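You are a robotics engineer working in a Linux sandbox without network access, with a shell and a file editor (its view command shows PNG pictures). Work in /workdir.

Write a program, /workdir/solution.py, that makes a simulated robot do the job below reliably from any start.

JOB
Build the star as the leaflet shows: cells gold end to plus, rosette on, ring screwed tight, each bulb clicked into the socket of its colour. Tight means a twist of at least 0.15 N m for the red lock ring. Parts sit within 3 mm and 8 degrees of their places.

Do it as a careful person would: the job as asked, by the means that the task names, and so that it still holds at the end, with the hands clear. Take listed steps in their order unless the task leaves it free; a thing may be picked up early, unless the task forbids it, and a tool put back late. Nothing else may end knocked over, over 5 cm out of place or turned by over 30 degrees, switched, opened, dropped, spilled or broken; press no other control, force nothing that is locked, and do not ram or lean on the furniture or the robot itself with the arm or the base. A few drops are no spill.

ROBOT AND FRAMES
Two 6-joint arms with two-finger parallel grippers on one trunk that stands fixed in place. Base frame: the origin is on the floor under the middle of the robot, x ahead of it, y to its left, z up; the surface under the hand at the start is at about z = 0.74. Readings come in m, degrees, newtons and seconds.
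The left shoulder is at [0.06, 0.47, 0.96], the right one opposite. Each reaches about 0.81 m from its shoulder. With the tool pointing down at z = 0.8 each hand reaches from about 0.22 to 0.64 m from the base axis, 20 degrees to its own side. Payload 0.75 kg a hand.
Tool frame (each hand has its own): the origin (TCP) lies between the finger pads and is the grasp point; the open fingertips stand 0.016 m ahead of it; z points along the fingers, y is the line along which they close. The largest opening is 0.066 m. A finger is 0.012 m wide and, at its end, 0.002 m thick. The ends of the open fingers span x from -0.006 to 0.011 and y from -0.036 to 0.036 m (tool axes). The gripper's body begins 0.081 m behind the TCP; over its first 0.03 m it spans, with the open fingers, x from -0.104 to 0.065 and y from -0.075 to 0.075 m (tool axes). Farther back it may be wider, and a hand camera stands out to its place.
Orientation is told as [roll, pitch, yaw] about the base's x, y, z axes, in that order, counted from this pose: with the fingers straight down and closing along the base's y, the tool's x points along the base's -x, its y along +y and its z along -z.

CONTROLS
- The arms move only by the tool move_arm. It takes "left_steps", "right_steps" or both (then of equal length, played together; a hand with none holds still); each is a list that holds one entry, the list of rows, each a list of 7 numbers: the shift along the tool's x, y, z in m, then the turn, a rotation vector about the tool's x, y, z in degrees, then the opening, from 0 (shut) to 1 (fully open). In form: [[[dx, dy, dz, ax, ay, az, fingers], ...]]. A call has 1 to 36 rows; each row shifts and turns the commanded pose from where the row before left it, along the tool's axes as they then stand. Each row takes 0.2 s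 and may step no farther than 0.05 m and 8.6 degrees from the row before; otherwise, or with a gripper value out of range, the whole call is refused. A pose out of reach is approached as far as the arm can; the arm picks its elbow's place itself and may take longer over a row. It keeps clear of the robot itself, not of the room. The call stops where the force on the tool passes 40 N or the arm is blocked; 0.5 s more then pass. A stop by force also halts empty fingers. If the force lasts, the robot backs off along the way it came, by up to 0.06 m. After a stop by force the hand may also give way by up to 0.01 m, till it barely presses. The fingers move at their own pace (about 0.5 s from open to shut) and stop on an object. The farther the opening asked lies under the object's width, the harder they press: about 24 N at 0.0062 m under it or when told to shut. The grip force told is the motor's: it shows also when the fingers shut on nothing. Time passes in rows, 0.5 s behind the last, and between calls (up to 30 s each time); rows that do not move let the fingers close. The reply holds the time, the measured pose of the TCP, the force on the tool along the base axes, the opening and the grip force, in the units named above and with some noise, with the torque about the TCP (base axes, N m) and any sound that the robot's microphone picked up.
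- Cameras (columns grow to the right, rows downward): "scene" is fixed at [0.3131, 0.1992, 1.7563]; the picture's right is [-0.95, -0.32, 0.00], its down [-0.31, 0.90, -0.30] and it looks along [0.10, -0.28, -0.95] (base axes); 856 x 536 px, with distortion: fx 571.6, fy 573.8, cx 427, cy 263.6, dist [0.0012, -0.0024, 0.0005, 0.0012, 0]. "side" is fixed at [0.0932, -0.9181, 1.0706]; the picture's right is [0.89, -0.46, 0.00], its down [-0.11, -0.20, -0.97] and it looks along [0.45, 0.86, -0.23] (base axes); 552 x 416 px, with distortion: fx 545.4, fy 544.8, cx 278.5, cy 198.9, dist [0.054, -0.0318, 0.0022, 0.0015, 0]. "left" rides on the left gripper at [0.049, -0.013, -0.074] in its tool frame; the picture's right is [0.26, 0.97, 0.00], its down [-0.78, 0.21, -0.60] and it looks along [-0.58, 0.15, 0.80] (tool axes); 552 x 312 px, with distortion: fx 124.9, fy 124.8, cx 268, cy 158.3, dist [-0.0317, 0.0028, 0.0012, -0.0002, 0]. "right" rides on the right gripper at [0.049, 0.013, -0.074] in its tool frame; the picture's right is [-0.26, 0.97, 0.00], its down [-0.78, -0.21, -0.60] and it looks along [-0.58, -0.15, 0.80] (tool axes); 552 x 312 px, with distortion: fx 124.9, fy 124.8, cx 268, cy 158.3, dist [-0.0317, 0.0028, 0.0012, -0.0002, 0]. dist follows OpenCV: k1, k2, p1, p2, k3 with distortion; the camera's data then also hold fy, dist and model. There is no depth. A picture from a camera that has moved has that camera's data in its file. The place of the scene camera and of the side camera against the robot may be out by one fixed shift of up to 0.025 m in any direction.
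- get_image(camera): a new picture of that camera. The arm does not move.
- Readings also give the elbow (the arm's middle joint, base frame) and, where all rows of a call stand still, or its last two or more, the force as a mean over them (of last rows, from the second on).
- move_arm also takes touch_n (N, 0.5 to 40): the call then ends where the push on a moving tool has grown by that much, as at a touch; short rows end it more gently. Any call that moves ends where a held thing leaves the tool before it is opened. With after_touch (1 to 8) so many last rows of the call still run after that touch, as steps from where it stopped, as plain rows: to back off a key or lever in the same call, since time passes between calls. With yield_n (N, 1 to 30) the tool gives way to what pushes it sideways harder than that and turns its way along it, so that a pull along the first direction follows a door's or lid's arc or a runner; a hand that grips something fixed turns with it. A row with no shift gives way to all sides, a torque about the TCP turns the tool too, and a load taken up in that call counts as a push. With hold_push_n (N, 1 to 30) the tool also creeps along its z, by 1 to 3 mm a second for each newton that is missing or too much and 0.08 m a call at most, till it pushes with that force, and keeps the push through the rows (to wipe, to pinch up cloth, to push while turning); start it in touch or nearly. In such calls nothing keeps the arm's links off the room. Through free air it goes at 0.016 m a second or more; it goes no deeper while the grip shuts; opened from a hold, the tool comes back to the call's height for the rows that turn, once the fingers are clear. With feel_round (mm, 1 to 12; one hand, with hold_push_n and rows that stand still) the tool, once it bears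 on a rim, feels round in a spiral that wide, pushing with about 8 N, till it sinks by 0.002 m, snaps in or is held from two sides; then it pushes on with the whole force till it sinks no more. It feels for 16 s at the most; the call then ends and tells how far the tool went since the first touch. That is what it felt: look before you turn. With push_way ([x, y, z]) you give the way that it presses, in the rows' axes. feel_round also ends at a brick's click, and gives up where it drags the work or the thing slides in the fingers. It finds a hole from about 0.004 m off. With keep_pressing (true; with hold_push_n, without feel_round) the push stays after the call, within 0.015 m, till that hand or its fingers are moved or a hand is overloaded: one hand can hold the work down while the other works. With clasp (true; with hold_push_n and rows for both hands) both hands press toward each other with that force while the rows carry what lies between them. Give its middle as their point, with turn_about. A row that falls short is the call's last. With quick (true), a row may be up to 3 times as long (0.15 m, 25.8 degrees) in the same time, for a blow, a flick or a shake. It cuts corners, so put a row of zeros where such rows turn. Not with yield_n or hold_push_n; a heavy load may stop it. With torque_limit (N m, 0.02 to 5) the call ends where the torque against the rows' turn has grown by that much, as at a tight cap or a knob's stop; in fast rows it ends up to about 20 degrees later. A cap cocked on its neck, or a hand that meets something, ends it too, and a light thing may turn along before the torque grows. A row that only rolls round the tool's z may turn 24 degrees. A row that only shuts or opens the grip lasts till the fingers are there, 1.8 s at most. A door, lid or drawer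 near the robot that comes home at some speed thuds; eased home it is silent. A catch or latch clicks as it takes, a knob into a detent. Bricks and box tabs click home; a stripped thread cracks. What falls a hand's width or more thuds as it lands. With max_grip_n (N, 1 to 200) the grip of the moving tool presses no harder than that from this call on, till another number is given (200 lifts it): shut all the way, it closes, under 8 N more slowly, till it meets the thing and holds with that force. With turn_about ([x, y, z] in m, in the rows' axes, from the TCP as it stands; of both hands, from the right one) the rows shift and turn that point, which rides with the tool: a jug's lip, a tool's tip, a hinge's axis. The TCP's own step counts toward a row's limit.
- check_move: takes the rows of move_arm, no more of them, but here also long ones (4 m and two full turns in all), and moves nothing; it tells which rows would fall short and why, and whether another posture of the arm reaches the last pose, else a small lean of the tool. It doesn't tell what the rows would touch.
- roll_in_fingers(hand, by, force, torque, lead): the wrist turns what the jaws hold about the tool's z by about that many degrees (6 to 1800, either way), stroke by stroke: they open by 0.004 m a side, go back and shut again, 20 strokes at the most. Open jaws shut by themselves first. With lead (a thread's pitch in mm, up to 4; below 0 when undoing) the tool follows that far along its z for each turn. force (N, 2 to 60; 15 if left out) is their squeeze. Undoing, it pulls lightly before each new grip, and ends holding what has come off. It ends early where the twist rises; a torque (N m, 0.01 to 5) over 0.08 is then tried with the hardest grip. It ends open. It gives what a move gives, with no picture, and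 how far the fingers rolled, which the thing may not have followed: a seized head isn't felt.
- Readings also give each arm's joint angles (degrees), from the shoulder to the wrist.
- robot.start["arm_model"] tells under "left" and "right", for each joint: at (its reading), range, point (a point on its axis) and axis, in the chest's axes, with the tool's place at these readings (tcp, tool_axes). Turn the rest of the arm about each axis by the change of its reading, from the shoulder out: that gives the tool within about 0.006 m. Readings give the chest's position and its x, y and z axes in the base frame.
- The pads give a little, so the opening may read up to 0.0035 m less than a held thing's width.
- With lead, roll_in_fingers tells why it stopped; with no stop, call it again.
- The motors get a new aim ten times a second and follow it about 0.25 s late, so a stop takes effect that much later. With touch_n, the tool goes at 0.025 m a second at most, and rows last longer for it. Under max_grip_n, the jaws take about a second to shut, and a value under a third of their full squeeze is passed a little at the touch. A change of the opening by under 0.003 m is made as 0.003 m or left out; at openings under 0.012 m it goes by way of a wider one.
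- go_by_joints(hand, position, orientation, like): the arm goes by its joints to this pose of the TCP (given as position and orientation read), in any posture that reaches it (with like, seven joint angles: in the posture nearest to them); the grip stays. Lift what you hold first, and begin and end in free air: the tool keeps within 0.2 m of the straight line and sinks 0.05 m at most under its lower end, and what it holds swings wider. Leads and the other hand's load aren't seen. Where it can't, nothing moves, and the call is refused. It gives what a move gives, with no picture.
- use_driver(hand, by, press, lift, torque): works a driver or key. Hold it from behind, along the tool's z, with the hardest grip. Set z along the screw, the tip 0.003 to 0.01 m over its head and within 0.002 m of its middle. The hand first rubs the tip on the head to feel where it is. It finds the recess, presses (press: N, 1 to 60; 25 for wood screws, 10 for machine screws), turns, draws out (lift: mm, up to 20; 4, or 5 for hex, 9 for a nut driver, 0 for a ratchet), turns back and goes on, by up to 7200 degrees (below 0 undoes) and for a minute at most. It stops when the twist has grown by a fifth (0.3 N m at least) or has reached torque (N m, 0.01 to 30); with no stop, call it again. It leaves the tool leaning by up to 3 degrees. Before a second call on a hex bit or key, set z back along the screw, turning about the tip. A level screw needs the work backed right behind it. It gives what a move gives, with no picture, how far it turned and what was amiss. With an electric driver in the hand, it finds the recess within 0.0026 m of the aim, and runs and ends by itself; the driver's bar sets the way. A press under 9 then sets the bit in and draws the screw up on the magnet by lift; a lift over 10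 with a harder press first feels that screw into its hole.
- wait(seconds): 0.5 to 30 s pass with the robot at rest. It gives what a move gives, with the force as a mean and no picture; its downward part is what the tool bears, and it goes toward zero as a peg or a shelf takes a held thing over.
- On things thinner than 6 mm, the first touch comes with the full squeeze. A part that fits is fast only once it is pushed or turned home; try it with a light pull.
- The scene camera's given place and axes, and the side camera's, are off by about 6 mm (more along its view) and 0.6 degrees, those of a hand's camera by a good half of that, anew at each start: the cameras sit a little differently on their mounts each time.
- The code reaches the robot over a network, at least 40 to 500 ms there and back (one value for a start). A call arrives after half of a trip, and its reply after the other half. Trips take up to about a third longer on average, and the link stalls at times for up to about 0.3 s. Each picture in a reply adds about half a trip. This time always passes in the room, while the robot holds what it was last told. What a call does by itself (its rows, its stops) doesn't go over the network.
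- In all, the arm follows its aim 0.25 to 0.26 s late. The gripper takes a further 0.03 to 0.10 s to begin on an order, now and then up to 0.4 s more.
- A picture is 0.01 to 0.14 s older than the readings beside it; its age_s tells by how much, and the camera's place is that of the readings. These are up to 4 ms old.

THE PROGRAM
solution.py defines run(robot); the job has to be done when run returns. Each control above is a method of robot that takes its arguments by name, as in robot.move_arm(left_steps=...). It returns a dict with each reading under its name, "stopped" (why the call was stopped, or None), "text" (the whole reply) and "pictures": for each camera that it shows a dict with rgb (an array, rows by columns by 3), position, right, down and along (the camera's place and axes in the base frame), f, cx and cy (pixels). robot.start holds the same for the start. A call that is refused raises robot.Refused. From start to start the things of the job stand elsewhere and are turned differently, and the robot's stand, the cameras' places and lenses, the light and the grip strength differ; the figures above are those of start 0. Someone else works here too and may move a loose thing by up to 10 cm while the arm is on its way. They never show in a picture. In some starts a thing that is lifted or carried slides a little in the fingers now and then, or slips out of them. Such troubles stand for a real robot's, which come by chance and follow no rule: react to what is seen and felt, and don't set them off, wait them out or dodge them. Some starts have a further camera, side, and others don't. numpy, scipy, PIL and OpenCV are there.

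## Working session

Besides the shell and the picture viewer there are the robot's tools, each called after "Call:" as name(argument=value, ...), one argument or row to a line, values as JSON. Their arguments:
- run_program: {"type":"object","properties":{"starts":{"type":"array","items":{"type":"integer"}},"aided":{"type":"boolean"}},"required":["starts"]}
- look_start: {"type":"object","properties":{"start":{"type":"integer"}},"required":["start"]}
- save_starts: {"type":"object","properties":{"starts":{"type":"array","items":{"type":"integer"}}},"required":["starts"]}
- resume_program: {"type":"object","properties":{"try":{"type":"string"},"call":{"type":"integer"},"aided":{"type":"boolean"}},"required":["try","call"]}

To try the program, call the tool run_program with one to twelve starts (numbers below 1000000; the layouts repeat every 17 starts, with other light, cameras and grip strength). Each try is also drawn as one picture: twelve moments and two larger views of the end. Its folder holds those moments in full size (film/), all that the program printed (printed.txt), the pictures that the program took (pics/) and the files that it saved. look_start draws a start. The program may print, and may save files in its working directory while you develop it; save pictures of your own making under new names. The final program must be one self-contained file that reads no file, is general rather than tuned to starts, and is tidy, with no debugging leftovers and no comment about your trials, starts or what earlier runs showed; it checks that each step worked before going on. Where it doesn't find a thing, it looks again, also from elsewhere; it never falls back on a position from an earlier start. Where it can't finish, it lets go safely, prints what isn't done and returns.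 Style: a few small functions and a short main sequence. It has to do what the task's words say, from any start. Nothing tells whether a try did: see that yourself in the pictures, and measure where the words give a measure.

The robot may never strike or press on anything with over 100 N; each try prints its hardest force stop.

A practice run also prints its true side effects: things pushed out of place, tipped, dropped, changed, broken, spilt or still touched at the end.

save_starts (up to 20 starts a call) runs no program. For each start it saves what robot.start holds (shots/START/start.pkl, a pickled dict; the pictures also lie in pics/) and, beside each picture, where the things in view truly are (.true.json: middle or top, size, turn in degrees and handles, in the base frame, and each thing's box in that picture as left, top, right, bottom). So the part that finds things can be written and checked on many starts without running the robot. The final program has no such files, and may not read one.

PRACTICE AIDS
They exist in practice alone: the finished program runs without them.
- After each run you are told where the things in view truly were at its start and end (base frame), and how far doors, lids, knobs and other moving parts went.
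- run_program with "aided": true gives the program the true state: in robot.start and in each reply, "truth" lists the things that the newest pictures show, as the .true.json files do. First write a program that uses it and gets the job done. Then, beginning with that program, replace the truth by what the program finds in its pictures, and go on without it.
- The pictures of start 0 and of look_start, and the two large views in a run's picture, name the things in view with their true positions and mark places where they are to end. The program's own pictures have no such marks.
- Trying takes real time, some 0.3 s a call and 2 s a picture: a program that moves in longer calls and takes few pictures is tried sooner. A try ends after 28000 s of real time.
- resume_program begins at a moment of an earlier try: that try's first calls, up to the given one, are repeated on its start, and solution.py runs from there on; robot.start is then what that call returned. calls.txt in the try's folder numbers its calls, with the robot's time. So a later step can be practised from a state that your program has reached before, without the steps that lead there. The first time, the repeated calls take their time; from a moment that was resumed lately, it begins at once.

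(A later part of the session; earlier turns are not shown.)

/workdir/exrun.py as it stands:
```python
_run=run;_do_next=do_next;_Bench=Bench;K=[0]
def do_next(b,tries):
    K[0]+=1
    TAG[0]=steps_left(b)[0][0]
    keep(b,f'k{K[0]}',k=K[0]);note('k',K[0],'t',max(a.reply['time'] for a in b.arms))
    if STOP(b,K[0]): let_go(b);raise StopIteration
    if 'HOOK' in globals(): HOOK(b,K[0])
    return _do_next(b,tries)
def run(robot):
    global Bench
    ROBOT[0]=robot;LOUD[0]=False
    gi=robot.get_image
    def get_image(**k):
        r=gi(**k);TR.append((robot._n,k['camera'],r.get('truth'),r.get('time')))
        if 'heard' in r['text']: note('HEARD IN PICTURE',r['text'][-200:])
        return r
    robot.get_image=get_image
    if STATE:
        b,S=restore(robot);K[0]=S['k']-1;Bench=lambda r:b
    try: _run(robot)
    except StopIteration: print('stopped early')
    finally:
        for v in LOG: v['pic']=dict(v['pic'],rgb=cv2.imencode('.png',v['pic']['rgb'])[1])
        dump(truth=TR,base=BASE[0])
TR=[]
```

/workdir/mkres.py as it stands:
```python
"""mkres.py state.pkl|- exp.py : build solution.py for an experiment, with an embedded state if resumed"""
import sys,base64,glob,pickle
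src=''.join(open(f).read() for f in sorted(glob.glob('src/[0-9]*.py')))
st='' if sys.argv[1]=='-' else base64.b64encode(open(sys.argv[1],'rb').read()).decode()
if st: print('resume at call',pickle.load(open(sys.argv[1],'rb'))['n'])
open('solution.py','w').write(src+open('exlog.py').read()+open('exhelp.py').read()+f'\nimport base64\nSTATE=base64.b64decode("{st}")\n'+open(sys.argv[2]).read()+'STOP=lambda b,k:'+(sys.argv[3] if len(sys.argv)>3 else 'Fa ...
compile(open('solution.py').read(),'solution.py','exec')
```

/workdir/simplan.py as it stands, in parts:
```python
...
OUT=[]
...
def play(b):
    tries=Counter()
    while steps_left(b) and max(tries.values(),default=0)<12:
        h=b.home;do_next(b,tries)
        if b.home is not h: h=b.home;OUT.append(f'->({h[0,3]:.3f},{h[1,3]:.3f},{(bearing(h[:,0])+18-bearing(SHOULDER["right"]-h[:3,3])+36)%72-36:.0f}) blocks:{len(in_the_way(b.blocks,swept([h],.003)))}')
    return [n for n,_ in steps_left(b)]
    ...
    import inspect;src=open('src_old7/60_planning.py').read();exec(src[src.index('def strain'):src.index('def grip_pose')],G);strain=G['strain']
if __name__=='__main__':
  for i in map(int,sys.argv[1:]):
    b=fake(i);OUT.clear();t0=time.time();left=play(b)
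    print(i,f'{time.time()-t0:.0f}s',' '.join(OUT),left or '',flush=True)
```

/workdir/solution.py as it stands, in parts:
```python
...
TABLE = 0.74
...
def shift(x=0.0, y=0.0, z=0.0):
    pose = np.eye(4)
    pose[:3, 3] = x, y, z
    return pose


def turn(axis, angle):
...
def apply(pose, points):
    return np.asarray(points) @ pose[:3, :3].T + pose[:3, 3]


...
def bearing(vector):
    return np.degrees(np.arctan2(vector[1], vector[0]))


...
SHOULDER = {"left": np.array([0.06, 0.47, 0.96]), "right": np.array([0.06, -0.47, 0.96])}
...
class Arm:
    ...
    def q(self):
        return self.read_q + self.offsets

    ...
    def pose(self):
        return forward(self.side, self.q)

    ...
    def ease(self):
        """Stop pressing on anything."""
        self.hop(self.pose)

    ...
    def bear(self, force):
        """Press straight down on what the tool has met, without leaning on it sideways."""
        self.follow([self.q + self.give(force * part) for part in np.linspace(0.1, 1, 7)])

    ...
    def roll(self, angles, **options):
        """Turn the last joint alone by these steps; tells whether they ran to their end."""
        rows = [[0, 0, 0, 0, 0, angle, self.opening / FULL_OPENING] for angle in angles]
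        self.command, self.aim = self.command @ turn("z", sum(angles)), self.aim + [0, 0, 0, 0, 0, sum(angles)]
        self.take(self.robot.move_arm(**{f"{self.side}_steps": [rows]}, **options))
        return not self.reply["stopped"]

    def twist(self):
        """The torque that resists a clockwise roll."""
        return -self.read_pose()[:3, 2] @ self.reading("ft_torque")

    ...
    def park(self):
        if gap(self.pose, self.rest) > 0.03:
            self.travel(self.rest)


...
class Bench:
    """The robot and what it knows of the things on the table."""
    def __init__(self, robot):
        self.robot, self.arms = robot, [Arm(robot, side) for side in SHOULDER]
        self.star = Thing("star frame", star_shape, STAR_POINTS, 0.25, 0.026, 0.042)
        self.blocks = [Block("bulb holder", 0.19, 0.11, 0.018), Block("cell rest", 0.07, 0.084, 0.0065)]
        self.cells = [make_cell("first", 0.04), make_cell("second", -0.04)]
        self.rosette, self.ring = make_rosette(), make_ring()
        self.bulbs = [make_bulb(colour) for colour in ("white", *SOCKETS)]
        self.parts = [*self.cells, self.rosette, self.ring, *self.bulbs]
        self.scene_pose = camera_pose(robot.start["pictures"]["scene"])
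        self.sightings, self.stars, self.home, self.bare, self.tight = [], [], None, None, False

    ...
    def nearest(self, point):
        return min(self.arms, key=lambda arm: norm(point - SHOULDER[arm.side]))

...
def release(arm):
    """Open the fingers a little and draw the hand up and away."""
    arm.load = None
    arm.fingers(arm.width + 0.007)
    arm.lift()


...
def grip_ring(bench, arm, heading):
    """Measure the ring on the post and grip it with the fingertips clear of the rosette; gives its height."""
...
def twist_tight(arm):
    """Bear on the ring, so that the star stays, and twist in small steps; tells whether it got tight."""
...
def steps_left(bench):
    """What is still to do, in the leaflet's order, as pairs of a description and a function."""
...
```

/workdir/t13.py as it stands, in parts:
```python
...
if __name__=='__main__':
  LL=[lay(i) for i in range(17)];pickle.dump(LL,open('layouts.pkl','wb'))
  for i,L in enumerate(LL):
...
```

```bash
cd /workdir && cat > stress.py <<'EOF'
"""offline planner on random layouts drawn from the ranges of the 17 known ones"""
from simplan import *
L=pickle.load(open('layouts.pkl','rb'))
def rand(seed):
    r=np.random.default_rng(seed)
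    class R: start=st(0);Refused=KeyError
    b=Bench(R);b.stars=[1];b.bare=np.True_
    l=L[r.integers(17)];H=l['bulb holder'][0];C=l['cell rest'][0]
    b.blocks[0].pose=shift(*H['centre'][:2],TABLE)@turn('z',H['yaw']);b.blocks[1].pose=shift(*C['centre'][:2],TABLE)@turn('z',C['yaw'])
    y0=H['centre'][1];placed=list(b.blocks)
    def free(t,m):
        p=apply(t.pose,t.points[::5])[:,:2]
        from scipy.spatial import cKDTree
        return all(cKDTree(apply(o.pose,o.points)[:,:2]).query(p)[0].min()>m for o in placed)
    def put(t,f,m=.022):
        for _ in range(2000):
            t.pose=f()
            if free(t,m): placed.append(t);return
        raise SystemExit('no place')
    put(b.star,lambda:shift(r.uniform(.46,.66),y0+r.uniform(.28,.33),TABLE)@turn('z',r.uniform(0,360)),.01)
    put(b.rosette,lambda:shift(r.uniform(.61,.74),y0+r.uniform(.52,.65),TABLE))
    put(b.ring,lambda:shift(r.uniform(.28,.65),y0+r.uniform(.54,.76),TABLE))
    for c in b.cells: put(c,lambda:shift(r.uniform(.28,.72),y0+r.uniform(.21,.72),TABLE+.007)@turn('z',r.uniform(0,360))@turn('y',90))
    for u in b.bulbs: put(u,lambda:shift(r.uniform(.28,.75),y0+r.uniform(-.2,.3))@turn('z',r.uniform(0,360))@u.rests[1])
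    return b
if __name__=='__main__':
  for i in range(int(sys.argv[1]),int(sys.argv[2])):
    b=rand(i);OUT.clear();t0=time.time()
    try: left=play(b)
    except Exception as e:
        import traceback;left=['CRASH',traceback.format_exc()[-400:]]
    print(i,f'{time.time()-t0:.0f}s',' '.join(OUT),left or '',flush=True)
EOF
cat > e28.py <<'EOF'
exec(EXRUN)
_run2=run
def reverse_twist(b):
    post=b.star.pose[:3,3];arm=b.nearest(post)
    h=grip_ring(b,arm,bearing(post-SHOULDER[arm.side]));arm.bear(15)
    out=[]
    for _ in range(14):
        arm.roll([-.5,-.5,0,0]);out.append((round(float(arm.q[5]),1),round(float(arm.twist()),2)))
    print('undo h',round(h*1e3,1),'t0',' '.join(f'{t:.2f}' for _,t in out),'| q6',' '.join(f'{q-out[0][0]:.1f}' for q,_ in out))
    arm.roll([2]*7);twist_tight(arm);arm.ease();release(arm);arm.park()
_let_go=let_go
def let_go(b):
    _let_go(b)
    if not steps_left(b):
        try: reverse_twist(b)
        except Trouble as t: print('undo failed',t);_let_go(b)
EOF
python3 - <<'EOF'
s=open('e28.py').read().replace('exec(EXRUN)',open('exrun.py').read().rstrip()+'\n')
open('e28.py','w').write(s)
EOF
python3 mkres.py - e28.py && tail -30 solution.py
nohup python3 stress.py 0 60 > stress_a.txt 2>&1 &
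sleep 100; cat stress_a.txt
```

```text
    def get_image(**k):
        r=gi(**k);TR.append((robot._n,k['camera'],r.get('truth'),r.get('time')))
        if 'heard' in r['text']: note('HEARD IN PICTURE',r['text'][-200:])
        return r
    robot.get_image=get_image
    if STATE:
        b,S=restore(robot);K[0]=S['k']-1;Bench=lambda r:b
    try: _run(robot)
    except StopIteration: print('stopped early')
    finally:
        for v in LOG: v['pic']=dict(v['pic'],rgb=cv2.imencode('.png',v['pic']['rgb'])[1])
        dump(truth=TR,base=BASE[0])
TR=[]

_run2=run
def reverse_twist(b):
    post=b.star.pose[:3,3];arm=b.nearest(post)
    h=grip_ring(b,arm,bearing(post-SHOULDER[arm.side]));arm.bear(15)
    out=[]
    for _ in range(14):
        arm.roll([-.5,-.5,0,0]);out.append((round(float(arm.q[5]),1),round(float(arm.twist()),2)))
    print('undo h',round(h*1e3,1),'t0',' '.join(f'{t:.2f}' for _,t in out),'| q6',' '.join(f'{q-out[0][0]:.1f}' for q,_ in out))
    arm.roll([2]*7);twist_tight(arm);arm.ease();release(arm);arm.park()
_let_go=let_go
def let_go(b):
    _let_go(b)
    if not steps_left(b):
        try: reverse_twist(b)
        except Trouble as t: print('undo failed',t);_let_go(b)
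STOP=lambda b,k:False
While trying to fit the white bulb: out of reach.
While trying to fit the white bulb: out of reach.
While trying to fit the white bulb: out of reach.
While trying to fit the white bulb: out of reach.
While trying to fit the white bulb: out of reach.
While trying to fit the white bulb: out of reach.
While trying to fit the white bulb: out of reach.
While trying to fit the white bulb: out of reach.
While trying to fit the white bulb: out of reach.
While trying to fit the white bulb: out of reach.
While trying to fit the white bulb: out of reach.
While trying to fit the white bulb: out of reach.
0 17s ora>r(0.37,-0.24) STAR r(20, 25) ->(0.405,0.025,0) blocks:0 [fir_l0_3+1] [sec_r0_2+1] [ros_l35_2+0] [rin_l0_1+0] NUDGE whi inf NUDGE whi inf NUDGE whi inf NUDGE whi inf NUDGE whi inf NUDGE whi inf NUDGE whi inf NUDGE whi inf NUDGE whi inf NUDGE whi inf NUDGE whi inf NUDGE whi inf ['fit the white bulb', 'fit the orange bulb', 'fit the red bulb', 'fit the yellow bulb', 'fit the blue bulb', 'fit the green bulb']
1 40s gre>l(0.29,0.20) sec>r(0.37,-0.20) fir>l(0.49,0.52) ora>r(0.49,-0.44) STAR l(340, 45) ->(0.420,0.025,8) blocks:0 [fir_l0_2+1] [sec_r0_2+1] [ros_l15_1+0] [rin_l0_1+0] [whi_r-40_2+1] [ora_r-30_2+3] red>r(0.37,-0.20) [red_r-40_2+1] blu>r(0.49,-0.44) [blu_r-40_3+1] [yel_r-35_1+1] [gre_l-40_2+1] 
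While trying to fit the green bulb: out of reach.
While trying to fit the green bulb: out of reach.
While trying to fit the green bulb: out of reach.
While trying to fit the green bulb: out of reach.
While trying to fit the green bulb: out of reach.
While trying to fit the green bulb: out of reach.
While trying to fit the green bulb: out of reach.
While trying to fit the green bulb: out of reach.
While trying to fit the green bulb: out of reach.
While trying to fit the green bulb: out of reach.
While trying to fit the green bulb: out of reach.
While trying to fit the green bulb: out of reach.
2 34s blu>r(0.37,-0.24) sec>r(0.25,-0.04) STAR l(300, 25) ->(0.405,0.010,0) blocks:0 [fir_l0_2+1] [sec_r-15_3+1] [ros_l25_1+0] [rin_l0_1+0] whi>r(0.49,-0.52) [whi_r-40_2+1] [ora_r-35_1+2] red>r(0.53,-0.48) [red_r-40_2+1] [yel_r-35_2+1] [blu_r-40_2+1] NUDGE gre inf NUDGE gre inf NUDGE gre inf NUDGE gre inf NUDGE gre inf NUDGE gre inf NUDGE gre inf NUDGE gre inf NUDGE gre inf NUDGE gre inf NUDGE gre inf NUDGE gre inf ['fit the green bulb']
```

Call:
run_program(
  starts=[406,403,251,238,211,229,412,284,228,400,285,411],
  aided=true,
)

```text
start 406: the program ran to its end; ended at 1093 s after 460 calls; force stops 0; side effects: none; picture: runs/071_start406/film.png
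truly, at the start (base frame, m): star frame middle [0.655, 0.074, 0.771], turned -91.0 degrees; gold rosette middle [0.74, 0.381, 0.746], turned 141.0 degrees; green bulb middle [0.372, -0.071, 0.751], turned -97.0 degrees; white bulb middle [0.411, -0.363, 0.751], turned -74.0 degrees; red bulb middle [0.589, -0.412, 0.751], turned -179.0 degrees; orange bulb middle [0.452, -0.061, 0.751], turned -88.0 degrees; blue bulb middle [0.402, -0.144, 0.751], turned -129.0 degrees; yellow bulb middle [0.456, -0.302, 0.751], turned -32.0 degrees; penlight cell middle [0.469, 0.103, 0.747], turned -102.0 degrees; penlight cell middle [0.457, 0.258, 0.753], turned 40.0 degrees; red lock ring middle [0.492, 0.423, 0.746], turned 108.0 degrees; cell rest middle [0.441, 0.214, 0.744], turned -125.0 degrees; bulb holder middle [0.56, -0.25, 0.749], turned -90.0 degrees
truly, at the end (base frame, m): star frame middle [0.421, -0.01, 0.771], turned -135.0 degrees; gold rosette middle [0.411, -0.001, 0.783], turned 125.0 degrees; green bulb middle [0.393, 0.11, 0.787], turned -113.0 degrees; white bulb middle [0.411, 0.0, 0.822], turned -68.0 degrees; red bulb middle [0.491, -0.079, 0.787], turned -53.0 degrees; orange bulb middle [0.361, -0.1, 0.787], turned -153.0 degrees; blue bulb middle [0.3, 0.017, 0.787], turned -47.0 degrees; yellow bulb middle [0.511, 0.051, 0.787], turned -67.0 degrees; penlight cell middle [0.44, -0.029, 0.766], turned -135.0 degrees; penlight cell middle [0.383, 0.028, 0.765], turned -134.0 degrees; red lock ring middle [0.411, 0.0, 0.796], turned -75.0 degrees
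undo failed the ring is not to be seen on the post
Not done: fit the ring.

start 403: the program ran to its end; ended at 956 s after 458 calls; force stops 0; side effects: none; picture: runs/071_start403/film.png
truly, at the start (base frame, m): star frame middle [0.598, -0.082, 0.771], turned -89.0 degrees; gold rosette middle [0.647, 0.168, 0.746], turned 175.0 degrees; green bulb middle [0.322, -0.064, 0.751], turned -179.0 degrees; white bulb middle [0.689, -0.307, 0.751], turned 66.0 degrees; red bulb middle [0.513, -0.276, 0.751], turned 78.0 degrees; orange bulb middle [0.385, -0.171, 0.751], turned 135.0 degrees; blue bulb middle [0.313, -0.216, 0.751], turned -146.0 degrees; yellow bulb middle [0.387, -0.299, 0.751], turned -19.0 degrees; penlight cell middle [0.391, -0.034, 0.747], turned -13.0 degrees; penlight cell middle [0.497, 0.212, 0.747], turned 4.0 degrees; red lock ring middle [0.348, 0.262, 0.746], turned 91.0 degrees; cell rest middle [0.47, 0.14, 0.744], turned -90.0 degrees; bulb holder middle [0.51, -0.4, 0.749], turned -90.0 degrees
truly, at the end (base frame, m): star frame middle [0.413, -0.005, 0.771], turned -128.0 degrees; gold rosette middle [0.402, 0.003, 0.783], turned -169.0 degrees; green bulb middle [0.372, 0.112, 0.787], turned -129.0 degrees; white bulb middle [0.402, 0.004, 0.822], turned -36.0 degrees; red bulb middle [0.49, -0.066, 0.787], turned -56.0 degrees; orange bulb middle [0.363, -0.101, 0.787], turned 12.0 degrees; blue bulb middle [0.29, 0.009, 0.787], turned -40.0 degrees; yellow bulb middle [0.495, 0.066, 0.787], turned -70.0 degrees; penlight cell middle [0.433, -0.021, 0.765], turned -128.0 degrees; penlight cell middle [0.37, 0.029, 0.765], turned -129.0 degrees; red lock ring middle [0.402, 0.004, 0.796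], turned 155.0 degrees; bulb holder middle [0.51, -0.4, 0.749], turned -90.0 degrees
While trying to fit the second cell: the second cell is not fast on its seat.
undo failed the ring is not to be seen on the post
Not done: fit the ring.

start 251: the program ran to its end; ended at 1059 s after 473 calls; force stops 0; side effects: none; picture: runs/071_start251/film.png
truly, at the start (base frame, m): star frame middle [0.599, -0.017, 0.771], turned -97.0 degrees; gold rosette middle [0.665, 0.246, 0.746], turned -159.0 degrees; green bulb middle [0.299, -0.164, 0.751], turned 85.0 degrees; white bulb middle [0.709, -0.24, 0.751], turned -108.0 degrees; red bulb middle [0.36, -0.115, 0.751], turned -174.0 degrees; orange bulb middle [0.632, -0.299, 0.751], turned -44.0 degrees; blue bulb middle [0.62, -0.38, 0.751], turned 136.0 degrees; yellow bulb middle [0.327, -0.278, 0.751], turned 34.0 degrees; penlight cell middle [0.38, 0.008, 0.747], turned -59.0 degrees; penlight cell middle [0.53, 0.41, 0.747], turned 75.0 degrees; red lock ring middle [0.43, 0.329, 0.746], turned 104.0 degrees; cell rest middle [0.47, 0.24, 0.744], turned -90.0 degrees; bulb holder middle [0.51, -0.3, 0.749], turned -90.0 degrees
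truly, at the end (base frame, m): star frame middle [0.425, 0.015, 0.771], turned -74.0 degrees; gold rosette middle [0.412, 0.012, 0.783], turned -107.0 degrees; green bulb middle [0.306, 0.05, 0.787], turned -43.0 degrees; white bulb middle [0.412, 0.012, 0.822], turned -73.0 degrees; red bulb middle [0.519, 0.042, 0.787], turned -88.0 degrees; orange bulb middle [0.474, -0.081, 0.787], turned -52.0 degrees; blue bulb middle [0.342, -0.077, 0.787], turned -25.0 degrees; yellow bulb middle [0.416, 0.123, 0.787], turned -124.0 degrees; penlight cell middle [0.373, 0.001, 0.765], turned -74.0 degrees; penlight cell middle [0.45, 0.022, 0.765], turned -75.0 degrees; red lock ring middle [0.412, 0.012, 0.796], turned 170.0 degrees
undo failed the ring is not to be seen on the post
Not done: fit the ring.

start 238: the program ran to its end; ended at 1021 s after 473 calls; force stops 0; side effects: none; picture: runs/071_start238/film.png
truly, at the start (base frame, m): star frame middle [0.594, -0.065, 0.771], turned 179.0 degrees; gold rosette middle [0.713, 0.17, 0.746], turned 95.0 degrees; green bulb middle [0.405, -0.2, 0.751], turned 11.0 degrees; white bulb middle [0.593, -0.486, 0.751], turned 21.0 degrees; red bulb middle [0.422, -0.294, 0.751], turned -116.0 degrees; orange bulb middle [0.725, -0.36, 0.751], turned -97.0 degrees; blue bulb middle [0.346, -0.365, 0.751], turned -121.0 degrees; yellow bulb middle [0.692, -0.272, 0.751], turned -1.0 degrees; penlight cell middle [0.332, 0.161, 0.747], turned 37.0 degrees; penlight cell middle [0.388, 0.214, 0.747], turned 108.0 degrees; red lock ring middle [0.574, 0.287, 0.746], turned 98.0 degrees; bulb holder middle [0.56, -0.35, 0.749], turned -90.0 degrees; cell rest middle [0.52, 0.19, 0.744], turned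 -90.0 degrees
truly, at the end (base frame, m): star frame middle [0.421, -0.003, 0.771], turned -150.0 degrees; gold rosette middle [0.414, 0.01, 0.783], turned -3.0 degrees; green bulb middle [0.426, 0.121, 0.787], turned 64.0 degrees; white bulb middle [0.414, 0.009, 0.822], turned -38.0 degrees; red bulb middle [0.47, -0.088, 0.787], turned -46.0 degrees; orange bulb middle [0.339, -0.074, 0.787], turned 139.0 degrees; blue bulb middle [0.312, 0.055, 0.787], turned -59.0 degrees; yellow bulb middle [0.524, 0.033, 0.787], turned -67.0 degrees; penlight cell middle [0.434, -0.025, 0.765], turned -150.0 degrees; penlight cell middle [0.394, 0.044, 0.765], turned -150.0 degrees; red lock ring middle [0.414, 0.009, 0.796], turned -33.0 degrees
While trying to fit the green bulb: the hand has no room to put the green bulb.
undo failed the ring is not to be seen on the post
Not done: fit the ring.

start 211: the program ran to its end; ended at 898 s after 469 calls; force stops 0; side effects: none; picture: runs/071_start211/film.png
truly, at the start (base frame, m): star frame middle [0.647, -0.097, 0.771], turned -10.0 degrees; gold rosette middle [0.708, 0.24, 0.746], turned 3.0 degrees; green bulb middle [0.441, -0.065, 0.751], turned -149.0 degrees; white bulb middle [0.731, -0.391, 0.751], turned -171.0 degrees; red bulb middle [0.331, -0.366, 0.751], turned -66.0 degrees; orange bulb middle [0.331, -0.286, 0.751], turned 122.0 degrees; blue bulb middle [0.324, -0.207, 0.751], turned -106.0 degrees; yellow bulb middle [0.574, -0.564, 0.751], turned 126.0 degrees; penlight cell middle [0.382, -0.137, 0.747], turned -32.0 degrees; penlight cell middle [0.594, 0.159, 0.747], turned 60.0 degrees; red lock ring middle [0.57, 0.291, 0.746], turned 46.0 degrees; cell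 rest middle [0.47, 0.14, 0.744], turned -90.0 degrees; bulb holder middle [0.51, -0.4, 0.749], turned -90.0 degrees
truly, at the end (base frame, m): star frame middle [0.411, 0.021, 0.771], turned -55.0 degrees; gold rosette middle [0.399, 0.013, 0.783], turned -110.0 degrees; green bulb middle [0.287, 0.016, 0.787], turned -67.0 degrees; white bulb middle [0.399, 0.014, 0.822], turned -38.0 degrees; red bulb middle [0.492, 0.077, 0.787], turned -60.0 degrees; orange bulb middle [0.488, -0.055, 0.787], turned -45.0 degrees; blue bulb middle [0.362, -0.092, 0.787], turned -50.0 degrees; yellow bulb middle [0.367, 0.121, 0.787], turned -131.0 degrees; penlight cell middle [0.366, -0.009, 0.766], turned -54.0 degrees; penlight cell middle [0.432, 0.036, 0.766], turned -56.0 degrees; red lock ring middle [0.399, 0.014, 0.796], turned -116.0 degrees; bulb holder middle [0.51, -0.4, 0.749], turned -90.0 degrees
undo failed the ring is not to be seen on the post
Not done: fit the ring.

start 229: the program ran to its end; ended at 976 s after 477 calls; force stops 0; side effects: none; picture: runs/071_start229/film.png
truly, at the start (base frame, m): star frame middle [0.636, 0.11, 0.771], turned 11.0 degrees; gold rosette middle [0.698, 0.439, 0.746], turned 155.0 degrees; green bulb middle [0.334, -0.327, 0.751], turned -110.0 degrees; white bulb middle [0.654, -0.162, 0.751], turned -114.0 degrees; red bulb middle [0.387, -0.22, 0.751], turned 50.0 degrees; orange bulb middle [0.406, -0.082, 0.751], turned -66.0 degrees; blue bulb middle [0.396, -0.151, 0.751], turned -160.0 degrees; yellow bulb middle [0.633, -0.364, 0.751], turned -84.0 degrees; penlight cell middle [0.411, 0.011, 0.747], turned -110.0 degrees; penlight cell middle [0.329, 0.129, 0.747], turned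 -94.0 degrees; red lock ring middle [0.285, 0.403, 0.746], turned 28.0 degrees; bulb holder middle [0.51, -0.2, 0.749], turned -90.0 degrees; cell rest middle [0.47, 0.34, 0.744], turned -90.0 degrees
truly, at the end (base frame, m): star frame middle [0.403, 0.042, 0.771], turned 13.0 degrees; gold rosette middle [0.406, 0.028, 0.783], turned -167.0 degrees; green bulb middle [0.363, -0.075, 0.787], turned -75.0 degrees; white bulb middle [0.406, 0.028, 0.822], turned -77.0 degrees; red bulb middle [0.38, 0.137, 0.787], turned -111.0 degrees; orange bulb middle [0.502, 0.087, 0.787], turned 75.0 degrees; blue bulb middle [0.491, -0.045, 0.787], turned -66.0 degrees; yellow bulb middle [0.295, 0.037, 0.787], turned -39.0 degrees; penlight cell middle [0.416, -0.011, 0.765], turned 14.0 degrees; penlight cell middle [0.397, 0.067, 0.765], turned 13.0 degrees; red lock ring middle [0.406, 0.028, 0.796], turned -4.0 degrees; cell rest middle [0.47, 0.34, 0.744], turned -90.0 degrees
While trying to fit the orange bulb: the right hand cannot reach a pose.
undo failed the ring is not to be seen on the post
Not done: fit the ring.

start 412: the program ran to its end; ended at 814 s after 401 calls; force stops 0; side effects: none; picture: runs/071_start412/film.png
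truly, at the start (base frame, m): star frame middle [0.503, 0.002, 0.771], turned -1.0 degrees; gold rosette middle [0.698, 0.325, 0.746], turned 88.0 degrees; green bulb middle [0.637, -0.492, 0.751], turned -171.0 degrees; white bulb middle [0.538, -0.497, 0.751], turned -21.0 degrees; red bulb middle [0.399, -0.316, 0.751], turned -60.0 degrees; orange bulb middle [0.35, -0.215, 0.751], turned -81.0 degrees; blue bulb middle [0.61, -0.21, 0.751], turned -118.0 degrees; yellow bulb middle [0.302, -0.217, 0.751], turned 154.0 degrees; penlight cell middle [0.299, 0.107, 0.747], turned -111.0 degrees; penlight cell middle [0.508, 0.388, 0.747], turned 143.0 degrees; red lock ring middle [0.474, 0.465, 0.746], turned -127.0 degrees; bulb holder middle [0.51, -0.3, 0.749], turned -90.0 degrees; cell rest middle [0.472, 0.281, 0.744], turned -68.0 degrees
truly, at the end (base frame, m): star frame middle [0.406, 0.011, 0.771], turned 2.0 degrees; gold rosette middle [0.407, -0.003, 0.783], turned 144.0 degrees; green bulb middle [0.343, -0.095, 0.787], turned -37.0 degrees; white bulb middle [0.406, -0.003, 0.822], turned -129.0 degrees; red bulb middle [0.403, 0.109, 0.787], turned -122.0 degrees; orange bulb middle [0.512, 0.035, 0.787], turned -78.0 degrees; blue bulb middle [0.475, -0.091, 0.787], turned -73.0 degrees; yellow bulb middle [0.299, 0.028, 0.787], turned -96.0 degrees; penlight cell middle [0.405, 0.037, 0.765], turned 2.0 degrees; penlight cell middle [0.408, -0.043, 0.766], turned 2.0 degrees; red lock ring middle [0.406, -0.003, 0.796], turned 157.0 degrees
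undo failed the ring is not to be seen on the post
Not done: fit the ring.

start 284: the program ran to its end; ended at 1014 s after 449 calls; force stops 0; side effects: none; picture: runs/071_start284/film.png
truly, at the start (base frame, m): star frame middle [0.598, -0.082, 0.771], turned -89.0 degrees; gold rosette middle [0.647, 0.168, 0.746], turned 175.0 degrees; green bulb middle [0.322, -0.064, 0.751], turned -179.0 degrees; white bulb middle [0.689, -0.307, 0.751], turned 66.0 degrees; red bulb middle [0.513, -0.277, 0.751], turned 78.0 degrees; orange bulb middle [0.385, -0.171, 0.751], turned 135.0 degrees; blue bulb middle [0.313, -0.216, 0.751], turned -146.0 degrees; yellow bulb middle [0.387, -0.299, 0.751], turned -19.0 degrees; penlight cell middle [0.391, -0.034, 0.747], turned -13.0 degrees; penlight cell middle [0.497, 0.212, 0.747], turned 4.0 degrees; red lock ring middle [0.348, 0.261, 0.746], turned 91.0 degrees; cell rest middle [0.47, 0.14, 0.744], turned -90.0 degrees; bulb holder middle [0.51, -0.4, 0.749], turned -90.0 degrees
truly, at the end (base frame, m): star frame middle [0.401, -0.007, 0.771], turned -130.0 degrees; gold rosette middle [0.391, 0.003, 0.783], turned 56.0 degrees; green bulb middle [0.364, 0.111, 0.787], turned 42.0 degrees; white bulb middle [0.39, 0.002, 0.822], turned -25.0 degrees; red bulb middle [0.475, -0.07, 0.787], turned -49.0 degrees; orange bulb middle [0.347, -0.101, 0.787], turned 178.0 degrees; blue bulb middle [0.279, 0.011, 0.787], turned -64.0 degrees; yellow bulb middle [0.486, 0.061, 0.787], turned -66.0 degrees; penlight cell middle [0.36, 0.028, 0.765], turned -130.0 degrees; penlight cell middle [0.421, -0.024, 0.765], turned -130.0 degrees; red lock ring middle [0.39, 0.002, 0.796],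 turned 103.0 degrees; bulb holder middle [0.51, -0.4, 0.749], turned -90.0 degrees
undo failed the ring is not to be seen on the post
Not done: fit the ring.

start 228: the program ran to its end; ended at 927 s after 502 calls; force stops 0; side effects: none; picture: runs/071_start228/film.png
truly, at the start (base frame, m): star frame middle [0.647, -0.097, 0.771], turned -10.0 degrees; gold rosette middle [0.708, 0.24, 0.746], turned 3.0 degrees; green bulb middle [0.441, -0.065, 0.751], turned -149.0 degrees; white bulb middle [0.731, -0.39, 0.751], turned -171.0 degrees; red bulb middle [0.331, -0.366, 0.751], turned -66.0 degrees; orange bulb middle [0.331, -0.286, 0.751], turned 122.0 degrees; blue bulb middle [0.324, -0.207, 0.751], turned -106.0 degrees; yellow bulb middle [0.574, -0.564, 0.751], turned 126.0 degrees; penlight cell middle [0.382, -0.137, 0.747], turned -32.0 degrees; penlight cell middle [0.594, 0.159, 0.747], turned 60.0 degrees; red lock ring middle [0.57, 0.292, 0.746], turned 46.0 degrees; bulb holder middle [0.51, -0.4, 0.749], turned -90.0 degrees; cell rest middle [0.47, 0.14, 0.744], turned -90.0 degrees
truly, at the end (base frame, m): star frame middle [0.411, 0.022, 0.771], turned -57.0 degrees; gold rosette middle [0.399, 0.014, 0.783], turned 9.0 degrees; green bulb middle [0.287, 0.021, 0.787], turned -53.0 degrees; white bulb middle [0.399, 0.014, 0.822], turned -53.0 degrees; red bulb middle [0.493, 0.075, 0.787], turned -62.0 degrees; orange bulb middle [0.485, -0.057, 0.787], turned -43.0 degrees; blue bulb middle [0.358, -0.09, 0.787], turned -13.0 degrees; yellow bulb middle [0.371, 0.123, 0.787], turned -133.0 degrees; penlight cell middle [0.433, 0.036, 0.766], turned -58.0 degrees; penlight cell middle [0.365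, -0.007, 0.765], turned -57.0 degrees; red lock ring middle [0.399, 0.014, 0.796], turned 113.0 degrees; bulb holder middle [0.51, -0.4, 0.749], turned -90.0 degrees
undo failed the ring is not to be seen on the post
Not done: fit the ring.

start 400: the program ran to its end; ended at 1065 s after 529 calls; force stops 0; side effects: none; picture: runs/071_start400/film.png
truly, at the start (base frame, m): star frame middle [0.617, 0.117, 0.771], turned 90.0 degrees; gold rosette middle [0.664, 0.376, 0.746], turned 51.0 degrees; green bulb middle [0.608, -0.358, 0.751], turned 117.0 degrees; white bulb middle [0.355, 0.0, 0.751], turned 19.0 degrees; red bulb middle [0.353, -0.247, 0.751], turned -16.0 degrees; orange bulb middle [0.631, -0.101, 0.751], turned 19.0 degrees; blue bulb middle [0.429, -0.085, 0.751], turned -171.0 degrees; yellow bulb middle [0.293, -0.079, 0.751], turned 163.0 degrees; penlight cell middle [0.363, 0.19, 0.747], turned -39.0 degrees; penlight cell middle [0.415, 0.268, 0.747], turned -76.0 degrees; red lock ring middle [0.625, 0.54, 0.746], turned -59.0 degrees; cell rest middle [0.47, 0.34, 0.744], turned -90.0 degrees; bulb holder middle [0.51, -0.2, 0.749], turned -90.0 degrees
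truly, at the end (base frame, m): star frame middle [0.392, 0.028, 0.771], turned 90.0 degrees; gold rosette middle [0.406, 0.028, 0.783], turned 89.0 degrees; green bulb middle [0.497, -0.038, 0.787], turned -50.0 degrees; white bulb middle [0.406, 0.028, 0.822], turned 99.0 degrees; red bulb middle [0.294, 0.029, 0.787], turned -34.0 degrees; orange bulb middle [0.372, 0.135, 0.787], turned -107.0 degrees; blue bulb middle [0.497, 0.094, 0.787], turned 147.0 degrees; yellow bulb middle [0.371, -0.078, 0.787], turned -44.0 degrees; penlight cell middle [0.446, 0.028, 0.765], turned 89.0 degrees; penlight cell middle [0.366, 0.028, 0.766], turned 89.0 degrees; red lock ring middle [0.406, 0.028, 0.796], turned 157.0 degrees; cell rest middle [0.47, 0.34, 0.744], turned -90.0 degrees
While trying to fit the blue bulb: the right hand cannot reach a pose.
undo failed the ring is not to be seen on the post
Not done: fit the ring.

start 285: the program ran to its end; ended at 935 s after 485 calls; force stops 0; side effects: none; picture: runs/071_start285/film.png
truly, at the start (base frame, m): star frame middle [0.599, -0.017, 0.771], turned -97.0 degrees; gold rosette middle [0.665, 0.246, 0.746], turned -159.0 degrees; green bulb middle [0.299, -0.164, 0.751], turned 85.0 degrees; white bulb middle [0.709, -0.24, 0.751], turned -108.0 degrees; red bulb middle [0.36, -0.115, 0.751], turned -174.0 degrees; orange bulb middle [0.632, -0.299, 0.751], turned -44.0 degrees; blue bulb middle [0.62, -0.38, 0.751], turned 136.0 degrees; yellow bulb middle [0.327, -0.278, 0.751], turned 34.0 degrees; penlight cell middle [0.38, 0.008, 0.747], turned -59.0 degrees; penlight cell middle [0.53, 0.41, 0.747], turned 75.0 degrees; red lock ring middle [0.43, 0.329, 0.746],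 turned 104.0 degrees; cell rest middle [0.47, 0.24, 0.744], turned -90.0 degrees
truly, at the end (base frame, m): star frame middle [0.434, 0.013, 0.771], turned -71.0 degrees; gold rosette middle [0.42, 0.008, 0.783], turned 163.0 degrees; green bulb middle [0.313, 0.042, 0.787], turned -29.0 degrees; white bulb middle [0.42, 0.008, 0.822], turned 176.0 degrees; red bulb middle [0.526, 0.044, 0.787], turned -66.0 degrees; orange bulb middle [0.487, -0.082, 0.787], turned -52.0 degrees; blue bulb middle [0.355, -0.083, 0.787], turned -19.0 degrees; yellow bulb middle [0.419, 0.12, 0.787], turned -121.0 degrees; penlight cell middle [0.382, -0.004, 0.765], turned -70.0 degrees; red lock ring middle [0.42, 0.008, 0.796], turned -97.0 degrees
undo failed the ring is not to be seen on the post
Not done: fit the ring.

start 411: the program ran to its end; ended at 857 s after 403 calls; force stops 0; side effects: none; picture: runs/071_start411/film.png
truly, at the start (base frame, m): star frame middle [0.461, -0.051, 0.771], turned 173.0 degrees; gold rosette middle [0.699, 0.26, 0.746], turned 61.0 degrees; green bulb middle [0.358, -0.336, 0.751], turned 20.0 degrees; white bulb middle [0.655, -0.263, 0.751], turned -73.0 degrees; red bulb middle [0.318, -0.426, 0.751], turned -65.0 degrees; orange bulb middle [0.635, -0.356, 0.751], turned -164.0 degrees; blue bulb middle [0.472, -0.518, 0.751], turned 113.0 degrees; yellow bulb middle [0.418, -0.352, 0.751], turned 169.0 degrees; penlight cell middle [0.363, 0.227, 0.747], turned 113.0 degrees; penlight cell middle [0.457, 0.184, 0.753], turned -122.0 degrees; red lock ring middle [0.504, 0.315, 0.746], turned 176.0 degrees; bulb holder middle [0.51, -0.35, 0.749], turned -90.0 degrees; cell rest middle [0.437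, 0.197, 0.744], turned -122.0 degrees
truly, at the end (base frame, m): star frame middle [0.404, -0.004, 0.771], turned 155.0 degrees; gold rosette middle [0.41, 0.009, 0.783], turned -66.0 degrees; green bulb middle [0.507, 0.064, 0.787], turned -55.0 degrees; white bulb middle [0.41, 0.009, 0.822], turned -43.0 degrees; red bulb middle [0.363, -0.093, 0.787], turned -47.0 degrees; orange bulb middle [0.299, 0.022, 0.787], turned -50.0 degrees; blue bulb middle [0.388, 0.119, 0.787], turned -129.0 degrees; yellow bulb middle [0.492, -0.067, 0.787], turned -49.0 degrees; penlight cell middle [0.393, -0.027, 0.765], turned 156.0 degrees; penlight cell middle [0.426, 0.046, 0.765], turned 156.0 degrees; red lock ring middle [0.41, 0.009, 0.796], turned -110.0 degrees; bulb holder middle [0.51, -0.35, 0.749], turned -90.0 degrees
undo failed the ring is not to be seen on the post
Not done: fit the ring.
```

```bash
cd /workdir; for s in 403 229 400 238; do echo "== $s"; grep -n -B9 -A12 TROUBLE runs/071_start$s/notes.txt | cut -c1-200; done; echo; grep -h "twists" runs/071_*/notes.txt | cut -c1-100; grep -n "cell" -A8 runs/071_start285/notes.txt | grep -E "seat|pressed" | cut -c1-200
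```

```text
== 403
65-[160]   carry 0.8 [375.2  33.7 763.3]
66-[163]     close second cell 0.54 0.8 [-4.6  0.8  3.1  1.1 -3.8 -0. ]
67-[163]   hover [ 0.2 -0.7 -1.   0.  -0.1 -0.1]
68-[166]   in [ 0.2 -0.   5.5]
69-[168]   pressed [ 1.4 -1.1  3.6] [ 0.5  1.6 -3.4] False [6.5, -8.0, 13.9] []
70-[170]   pressed [ 0.4  1.6 -2.9] [ 0.5  1.6 -4.5] False [5.0, -6.5, 19.1] []
71-[172]   pressed [ 0.4  1.5 -4. ] [ 0.8  1.3 -5.2] False [8.6, -10.6, 23.8] []
72-[176]     close second cell 0.65 0.87 [-2.  -1.1 -0.7  0.7  3.7 -0. ]
73-[176]   seat [-2.  -1.1 -0.7  0.7  3.7 -0. ] True True
74:[176] TROUBLE the second cell is not fast on its seat
75-[181] kept k8
76-[181] k 8 t 419.1
77-[182] ===== fit the second cell
78-[185]     close second cell 0.59 0.78 [ 0.9  0.  -0.8 -0.3 -2.4  0. ]
79-[185]   seat [-0.8 -0.8 -1.3 -0.3 -1.7  0. ] True True
80-[192]   pressed in [ 0.4 -0.4  2.2] [ 0.2 -0.4 -1.2] [8.4, -12.3, 18.3] ['heard: snap']
81-[197]     close second cell 0.65 0.83 [ 2.6  0.8 -0.8  1.5 -1.7 -0. ]
82-[197]   seat [ 2.6  0.8 -0.8  1.5 -1.7 -0. ] True True
83-[197] kept k9
84-[197] k 9 t 445.5
85-[199] ===== fit the rosette
86-[199] plan rosette 1.7
== 229
134-[305]   pressed [ 0.5 -0.4  2.1] [ 0.4 -1.1  1.1] True [7.0, 5.7, 18.9] ['heard: snap']
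135-[309]     close white bulb 0.43 0.91 [-0.7 -2.7  2.7  2.6 -0.9 -0. ]
136-[309]   seat [-0.7 -2.7  2.7  2.6 -0.9 -0. ] True True
137-[309] kept k12
138-[309] k 12 t 620.9
139-[311] ===== fit the orange bulb
140-[311] plan orange bulb 9.0
141-[311] detour 5.6
142-[311] grip orange bulb right (0, 15, 10) 0.023 3.9
143:[312] TROUBLE the right hand cannot reach a pose
144-[314] kept k13
145-[314] k 13 t 653.2
146-[315] ===== fit the orange bulb
147-[315] plan orange bulb 8.9
148-[315] detour 5.9
149-[315] grip orange bulb right (0, 0, 10) 0.023 3.0
150-[319]     close orange bulb 0.92 0.95 [ 0.1 -3.2  2.5  0.7 -1.  -0. ]
151-[322]   down [-0.2  0.6 -0.2] [  14.   35.  100.  -14.   46. -167.] [2.7, 2.0, 4.3]
152-[325]     close orange bulb 0.62 0.92 [-1.5 -0.1 -0.4 -1.2 -0.4 -0. ]
153-[325]   carry 1.3 [250.  -40.  751.5]
154-[327]     close orange bulb 0.58 0.94 [ 0.3 -0.1  0.3  0.9 -0.1  0. ]
155-[332] kept k14
== 400
137-[306] k 12 t 578.8
138-[308] ===== fit the blue bulb
139-[308] plan blue bulb 9.4
140-[308] detour 5.0
141-[308] grip blue bulb right (0, 15, -10) 0.023 2.1
142-[311]     close blue bulb 0.66 0.92 [ 0.1 -2.  -1.2 -2.3 11.5 -0.2]
143-[314]   down [ 0.1  0.4 -0.4] [  8.  45.  82.   1.  72. 148.] [2.7, 0.4, 4.3]
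144-[317]     close blue bulb 0.52 0.88 [-0.9 -0.3 -1.   0.2 -1.  -0. ]
145-[317]   carry 3.2 [ 490.  -400.   751.5]
146:[317] TROUBLE the right hand cannot reach a pose
147-[319]   carry 0.6 [ 487.5 -402.5  751.8]
148-[321]     close blue bulb 0.59 0.86 [-0.2  0.  -0.2  0.3  0.3  0. ]
149-[329] kept k13
150-[329] k 13 t 643.5
151-[330] ===== fit the blue bulb
152-[330] plan blue bulb 9.2
153-[330] detour 4.3
154-[330] grip blue bulb right (0, 0, -10) 0.023 1.6
155-[333]     close blue bulb 0.86 0.94 [ -1.3  -1.2   0.3   7.5 -11.1  -0. ]
156-[336]   down [-0.1  0.1 -0.6] [  5.  37.  95.  10.  54. 140.] [-0.3, -0.2, 4.9]
157-[339]     close blue bulb 0.88 0.97 [ 0.5 -0.6 -1.1  0.2  1.7  0. ]
158-[339]   carry 2.0 [ 490.  -400.   751.5]
== 238
117-[270] kept k10
118-[270] k 10 t 598.2
119-[272] ===== fit the green bulb
120-[272] plan green bulb 5.2
121-[272] grip green bulb right (0, -30, 0) 0.023 2.4
122-[275]     close green bulb 0.91 0.97 [ 0.1  0.8 -0.5  0.   1.1 -0. ]
123-[278]   down [-1.1  0.4 -0.1] [ 47.  50.  77. -19.  78. -32.] [-9.6, -8.1, 4.7]
124-[281]     close green bulb 0.59 0.94 [-0.1  0.2  0.8 -0.3 -0.5 -0. ]
125-[281]   carry inf [421.8 118.4 789.9]
126:[281] TROUBLE the hand has no room to put the green bulb
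127-[283]   carry 4.7 [ 398.9 -201.4  751.1]
128-[285]     close green bulb 0.64 0.98 [-0.1 -0.1  0.1  0.  -0.2 -0. ]
129-[293] kept k11
130-[293] k 11 t 642.5
131-[294] ===== fit the green bulb
132-[294] plan green bulb 9.7
133-[294] detour 5.1
134-[294] grip green bulb right (0, -15, 0) 0.023 1.1
135-[297]     close green bulb 0.92 0.95 [ 1.4  0.6 -1.  -5.7 -9.  -0. ]
136-[300]   down [-1.1 -0.8 -0.6] [ 44.  40.  91. -12.  61. -36.] [-5.1, -5.9, 5.3]
137-[303]     close green bulb 0.69 0.98 [ 0.8 -0.3 -0.2 -0.  -0.2  0. ]
138-[303]   carry 1.8 [250.  -40.  751.5]

[282]   twists [0.41 0.48] [393.4  13.  810.4] [9.6, -13.1, 12.6] []
[291]   twists [0.22 0.25 0.38 0.35 0.32 0.23 0.25 0.06] [395.   16.4 810.6] [5.4, -6.1, 11.0] []
[312]   twists [0.08 0.08 0.15 0.23 0.32 0.39 0.56] [393.7  16.2 812.2] [1.1, 0.1, 9.6] []
[266]   twists [0.36 0.53] [407.2  30.5 810.1] [2.8, -3.5, 9.3] []
[245]   twists [0.52 0.63] [408.9   5.2 813.5] [-7.7, 10.6, 8.5] []
[264]   twists [0.31 0.49 0.62] [407.5  11.7 811.1] [13.1, -18.0, 12.9] []
[301]   twists [0.27 0.44 0.55] [392.6   9.4 810.1] [1.3, -3.7, 9.6] []
[275]   twists [0.58 0.63] [415.2   7.2 812.5] [6.8, -11.7, 13.6] []
[281]   twists [0.48 0.67] [406.   29.7 810.8] [6.0, -9.7, 12.4] []
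[308]   twists [0.22 0.36 0.47] [405.6  11.9 810. ] [-11.8, 11.9, 7.5] []
[304]   twists [0.34 0.41 0.53] [409.7  -0.5 812. ] [-2.7, -5.5, 7.6] []
[233]   twists [0.18 0.21 0.23 0.1  0.22 0.33 0.44 0.51] [408.3  12.5 810.8] [-8.3, 11.5, 6.0] []
[230]   twists [0.27 0.47 0.57] [408.   -6.6 812. ] [-7.9, -12.6, 8.0] []
44-[128]   pressed [0.  0.7 4.5] [-0.3  0.9  0.1] True [9.7, -10.7, 13.3] ['heard: snap']
46-[132]   seat [-3.6  1.6 -1.3  3.7  6.9 -0. ] True True
59-[150]   pressed [ 0.3 -0.5  3.8] [-1.2  0.2 -0.9] True [4.2, -7.6, 13.5] ['heard: snap']
61-[154]   seat [ 5.1  1.2  2.1  2.  -2.   0. ] True True
```

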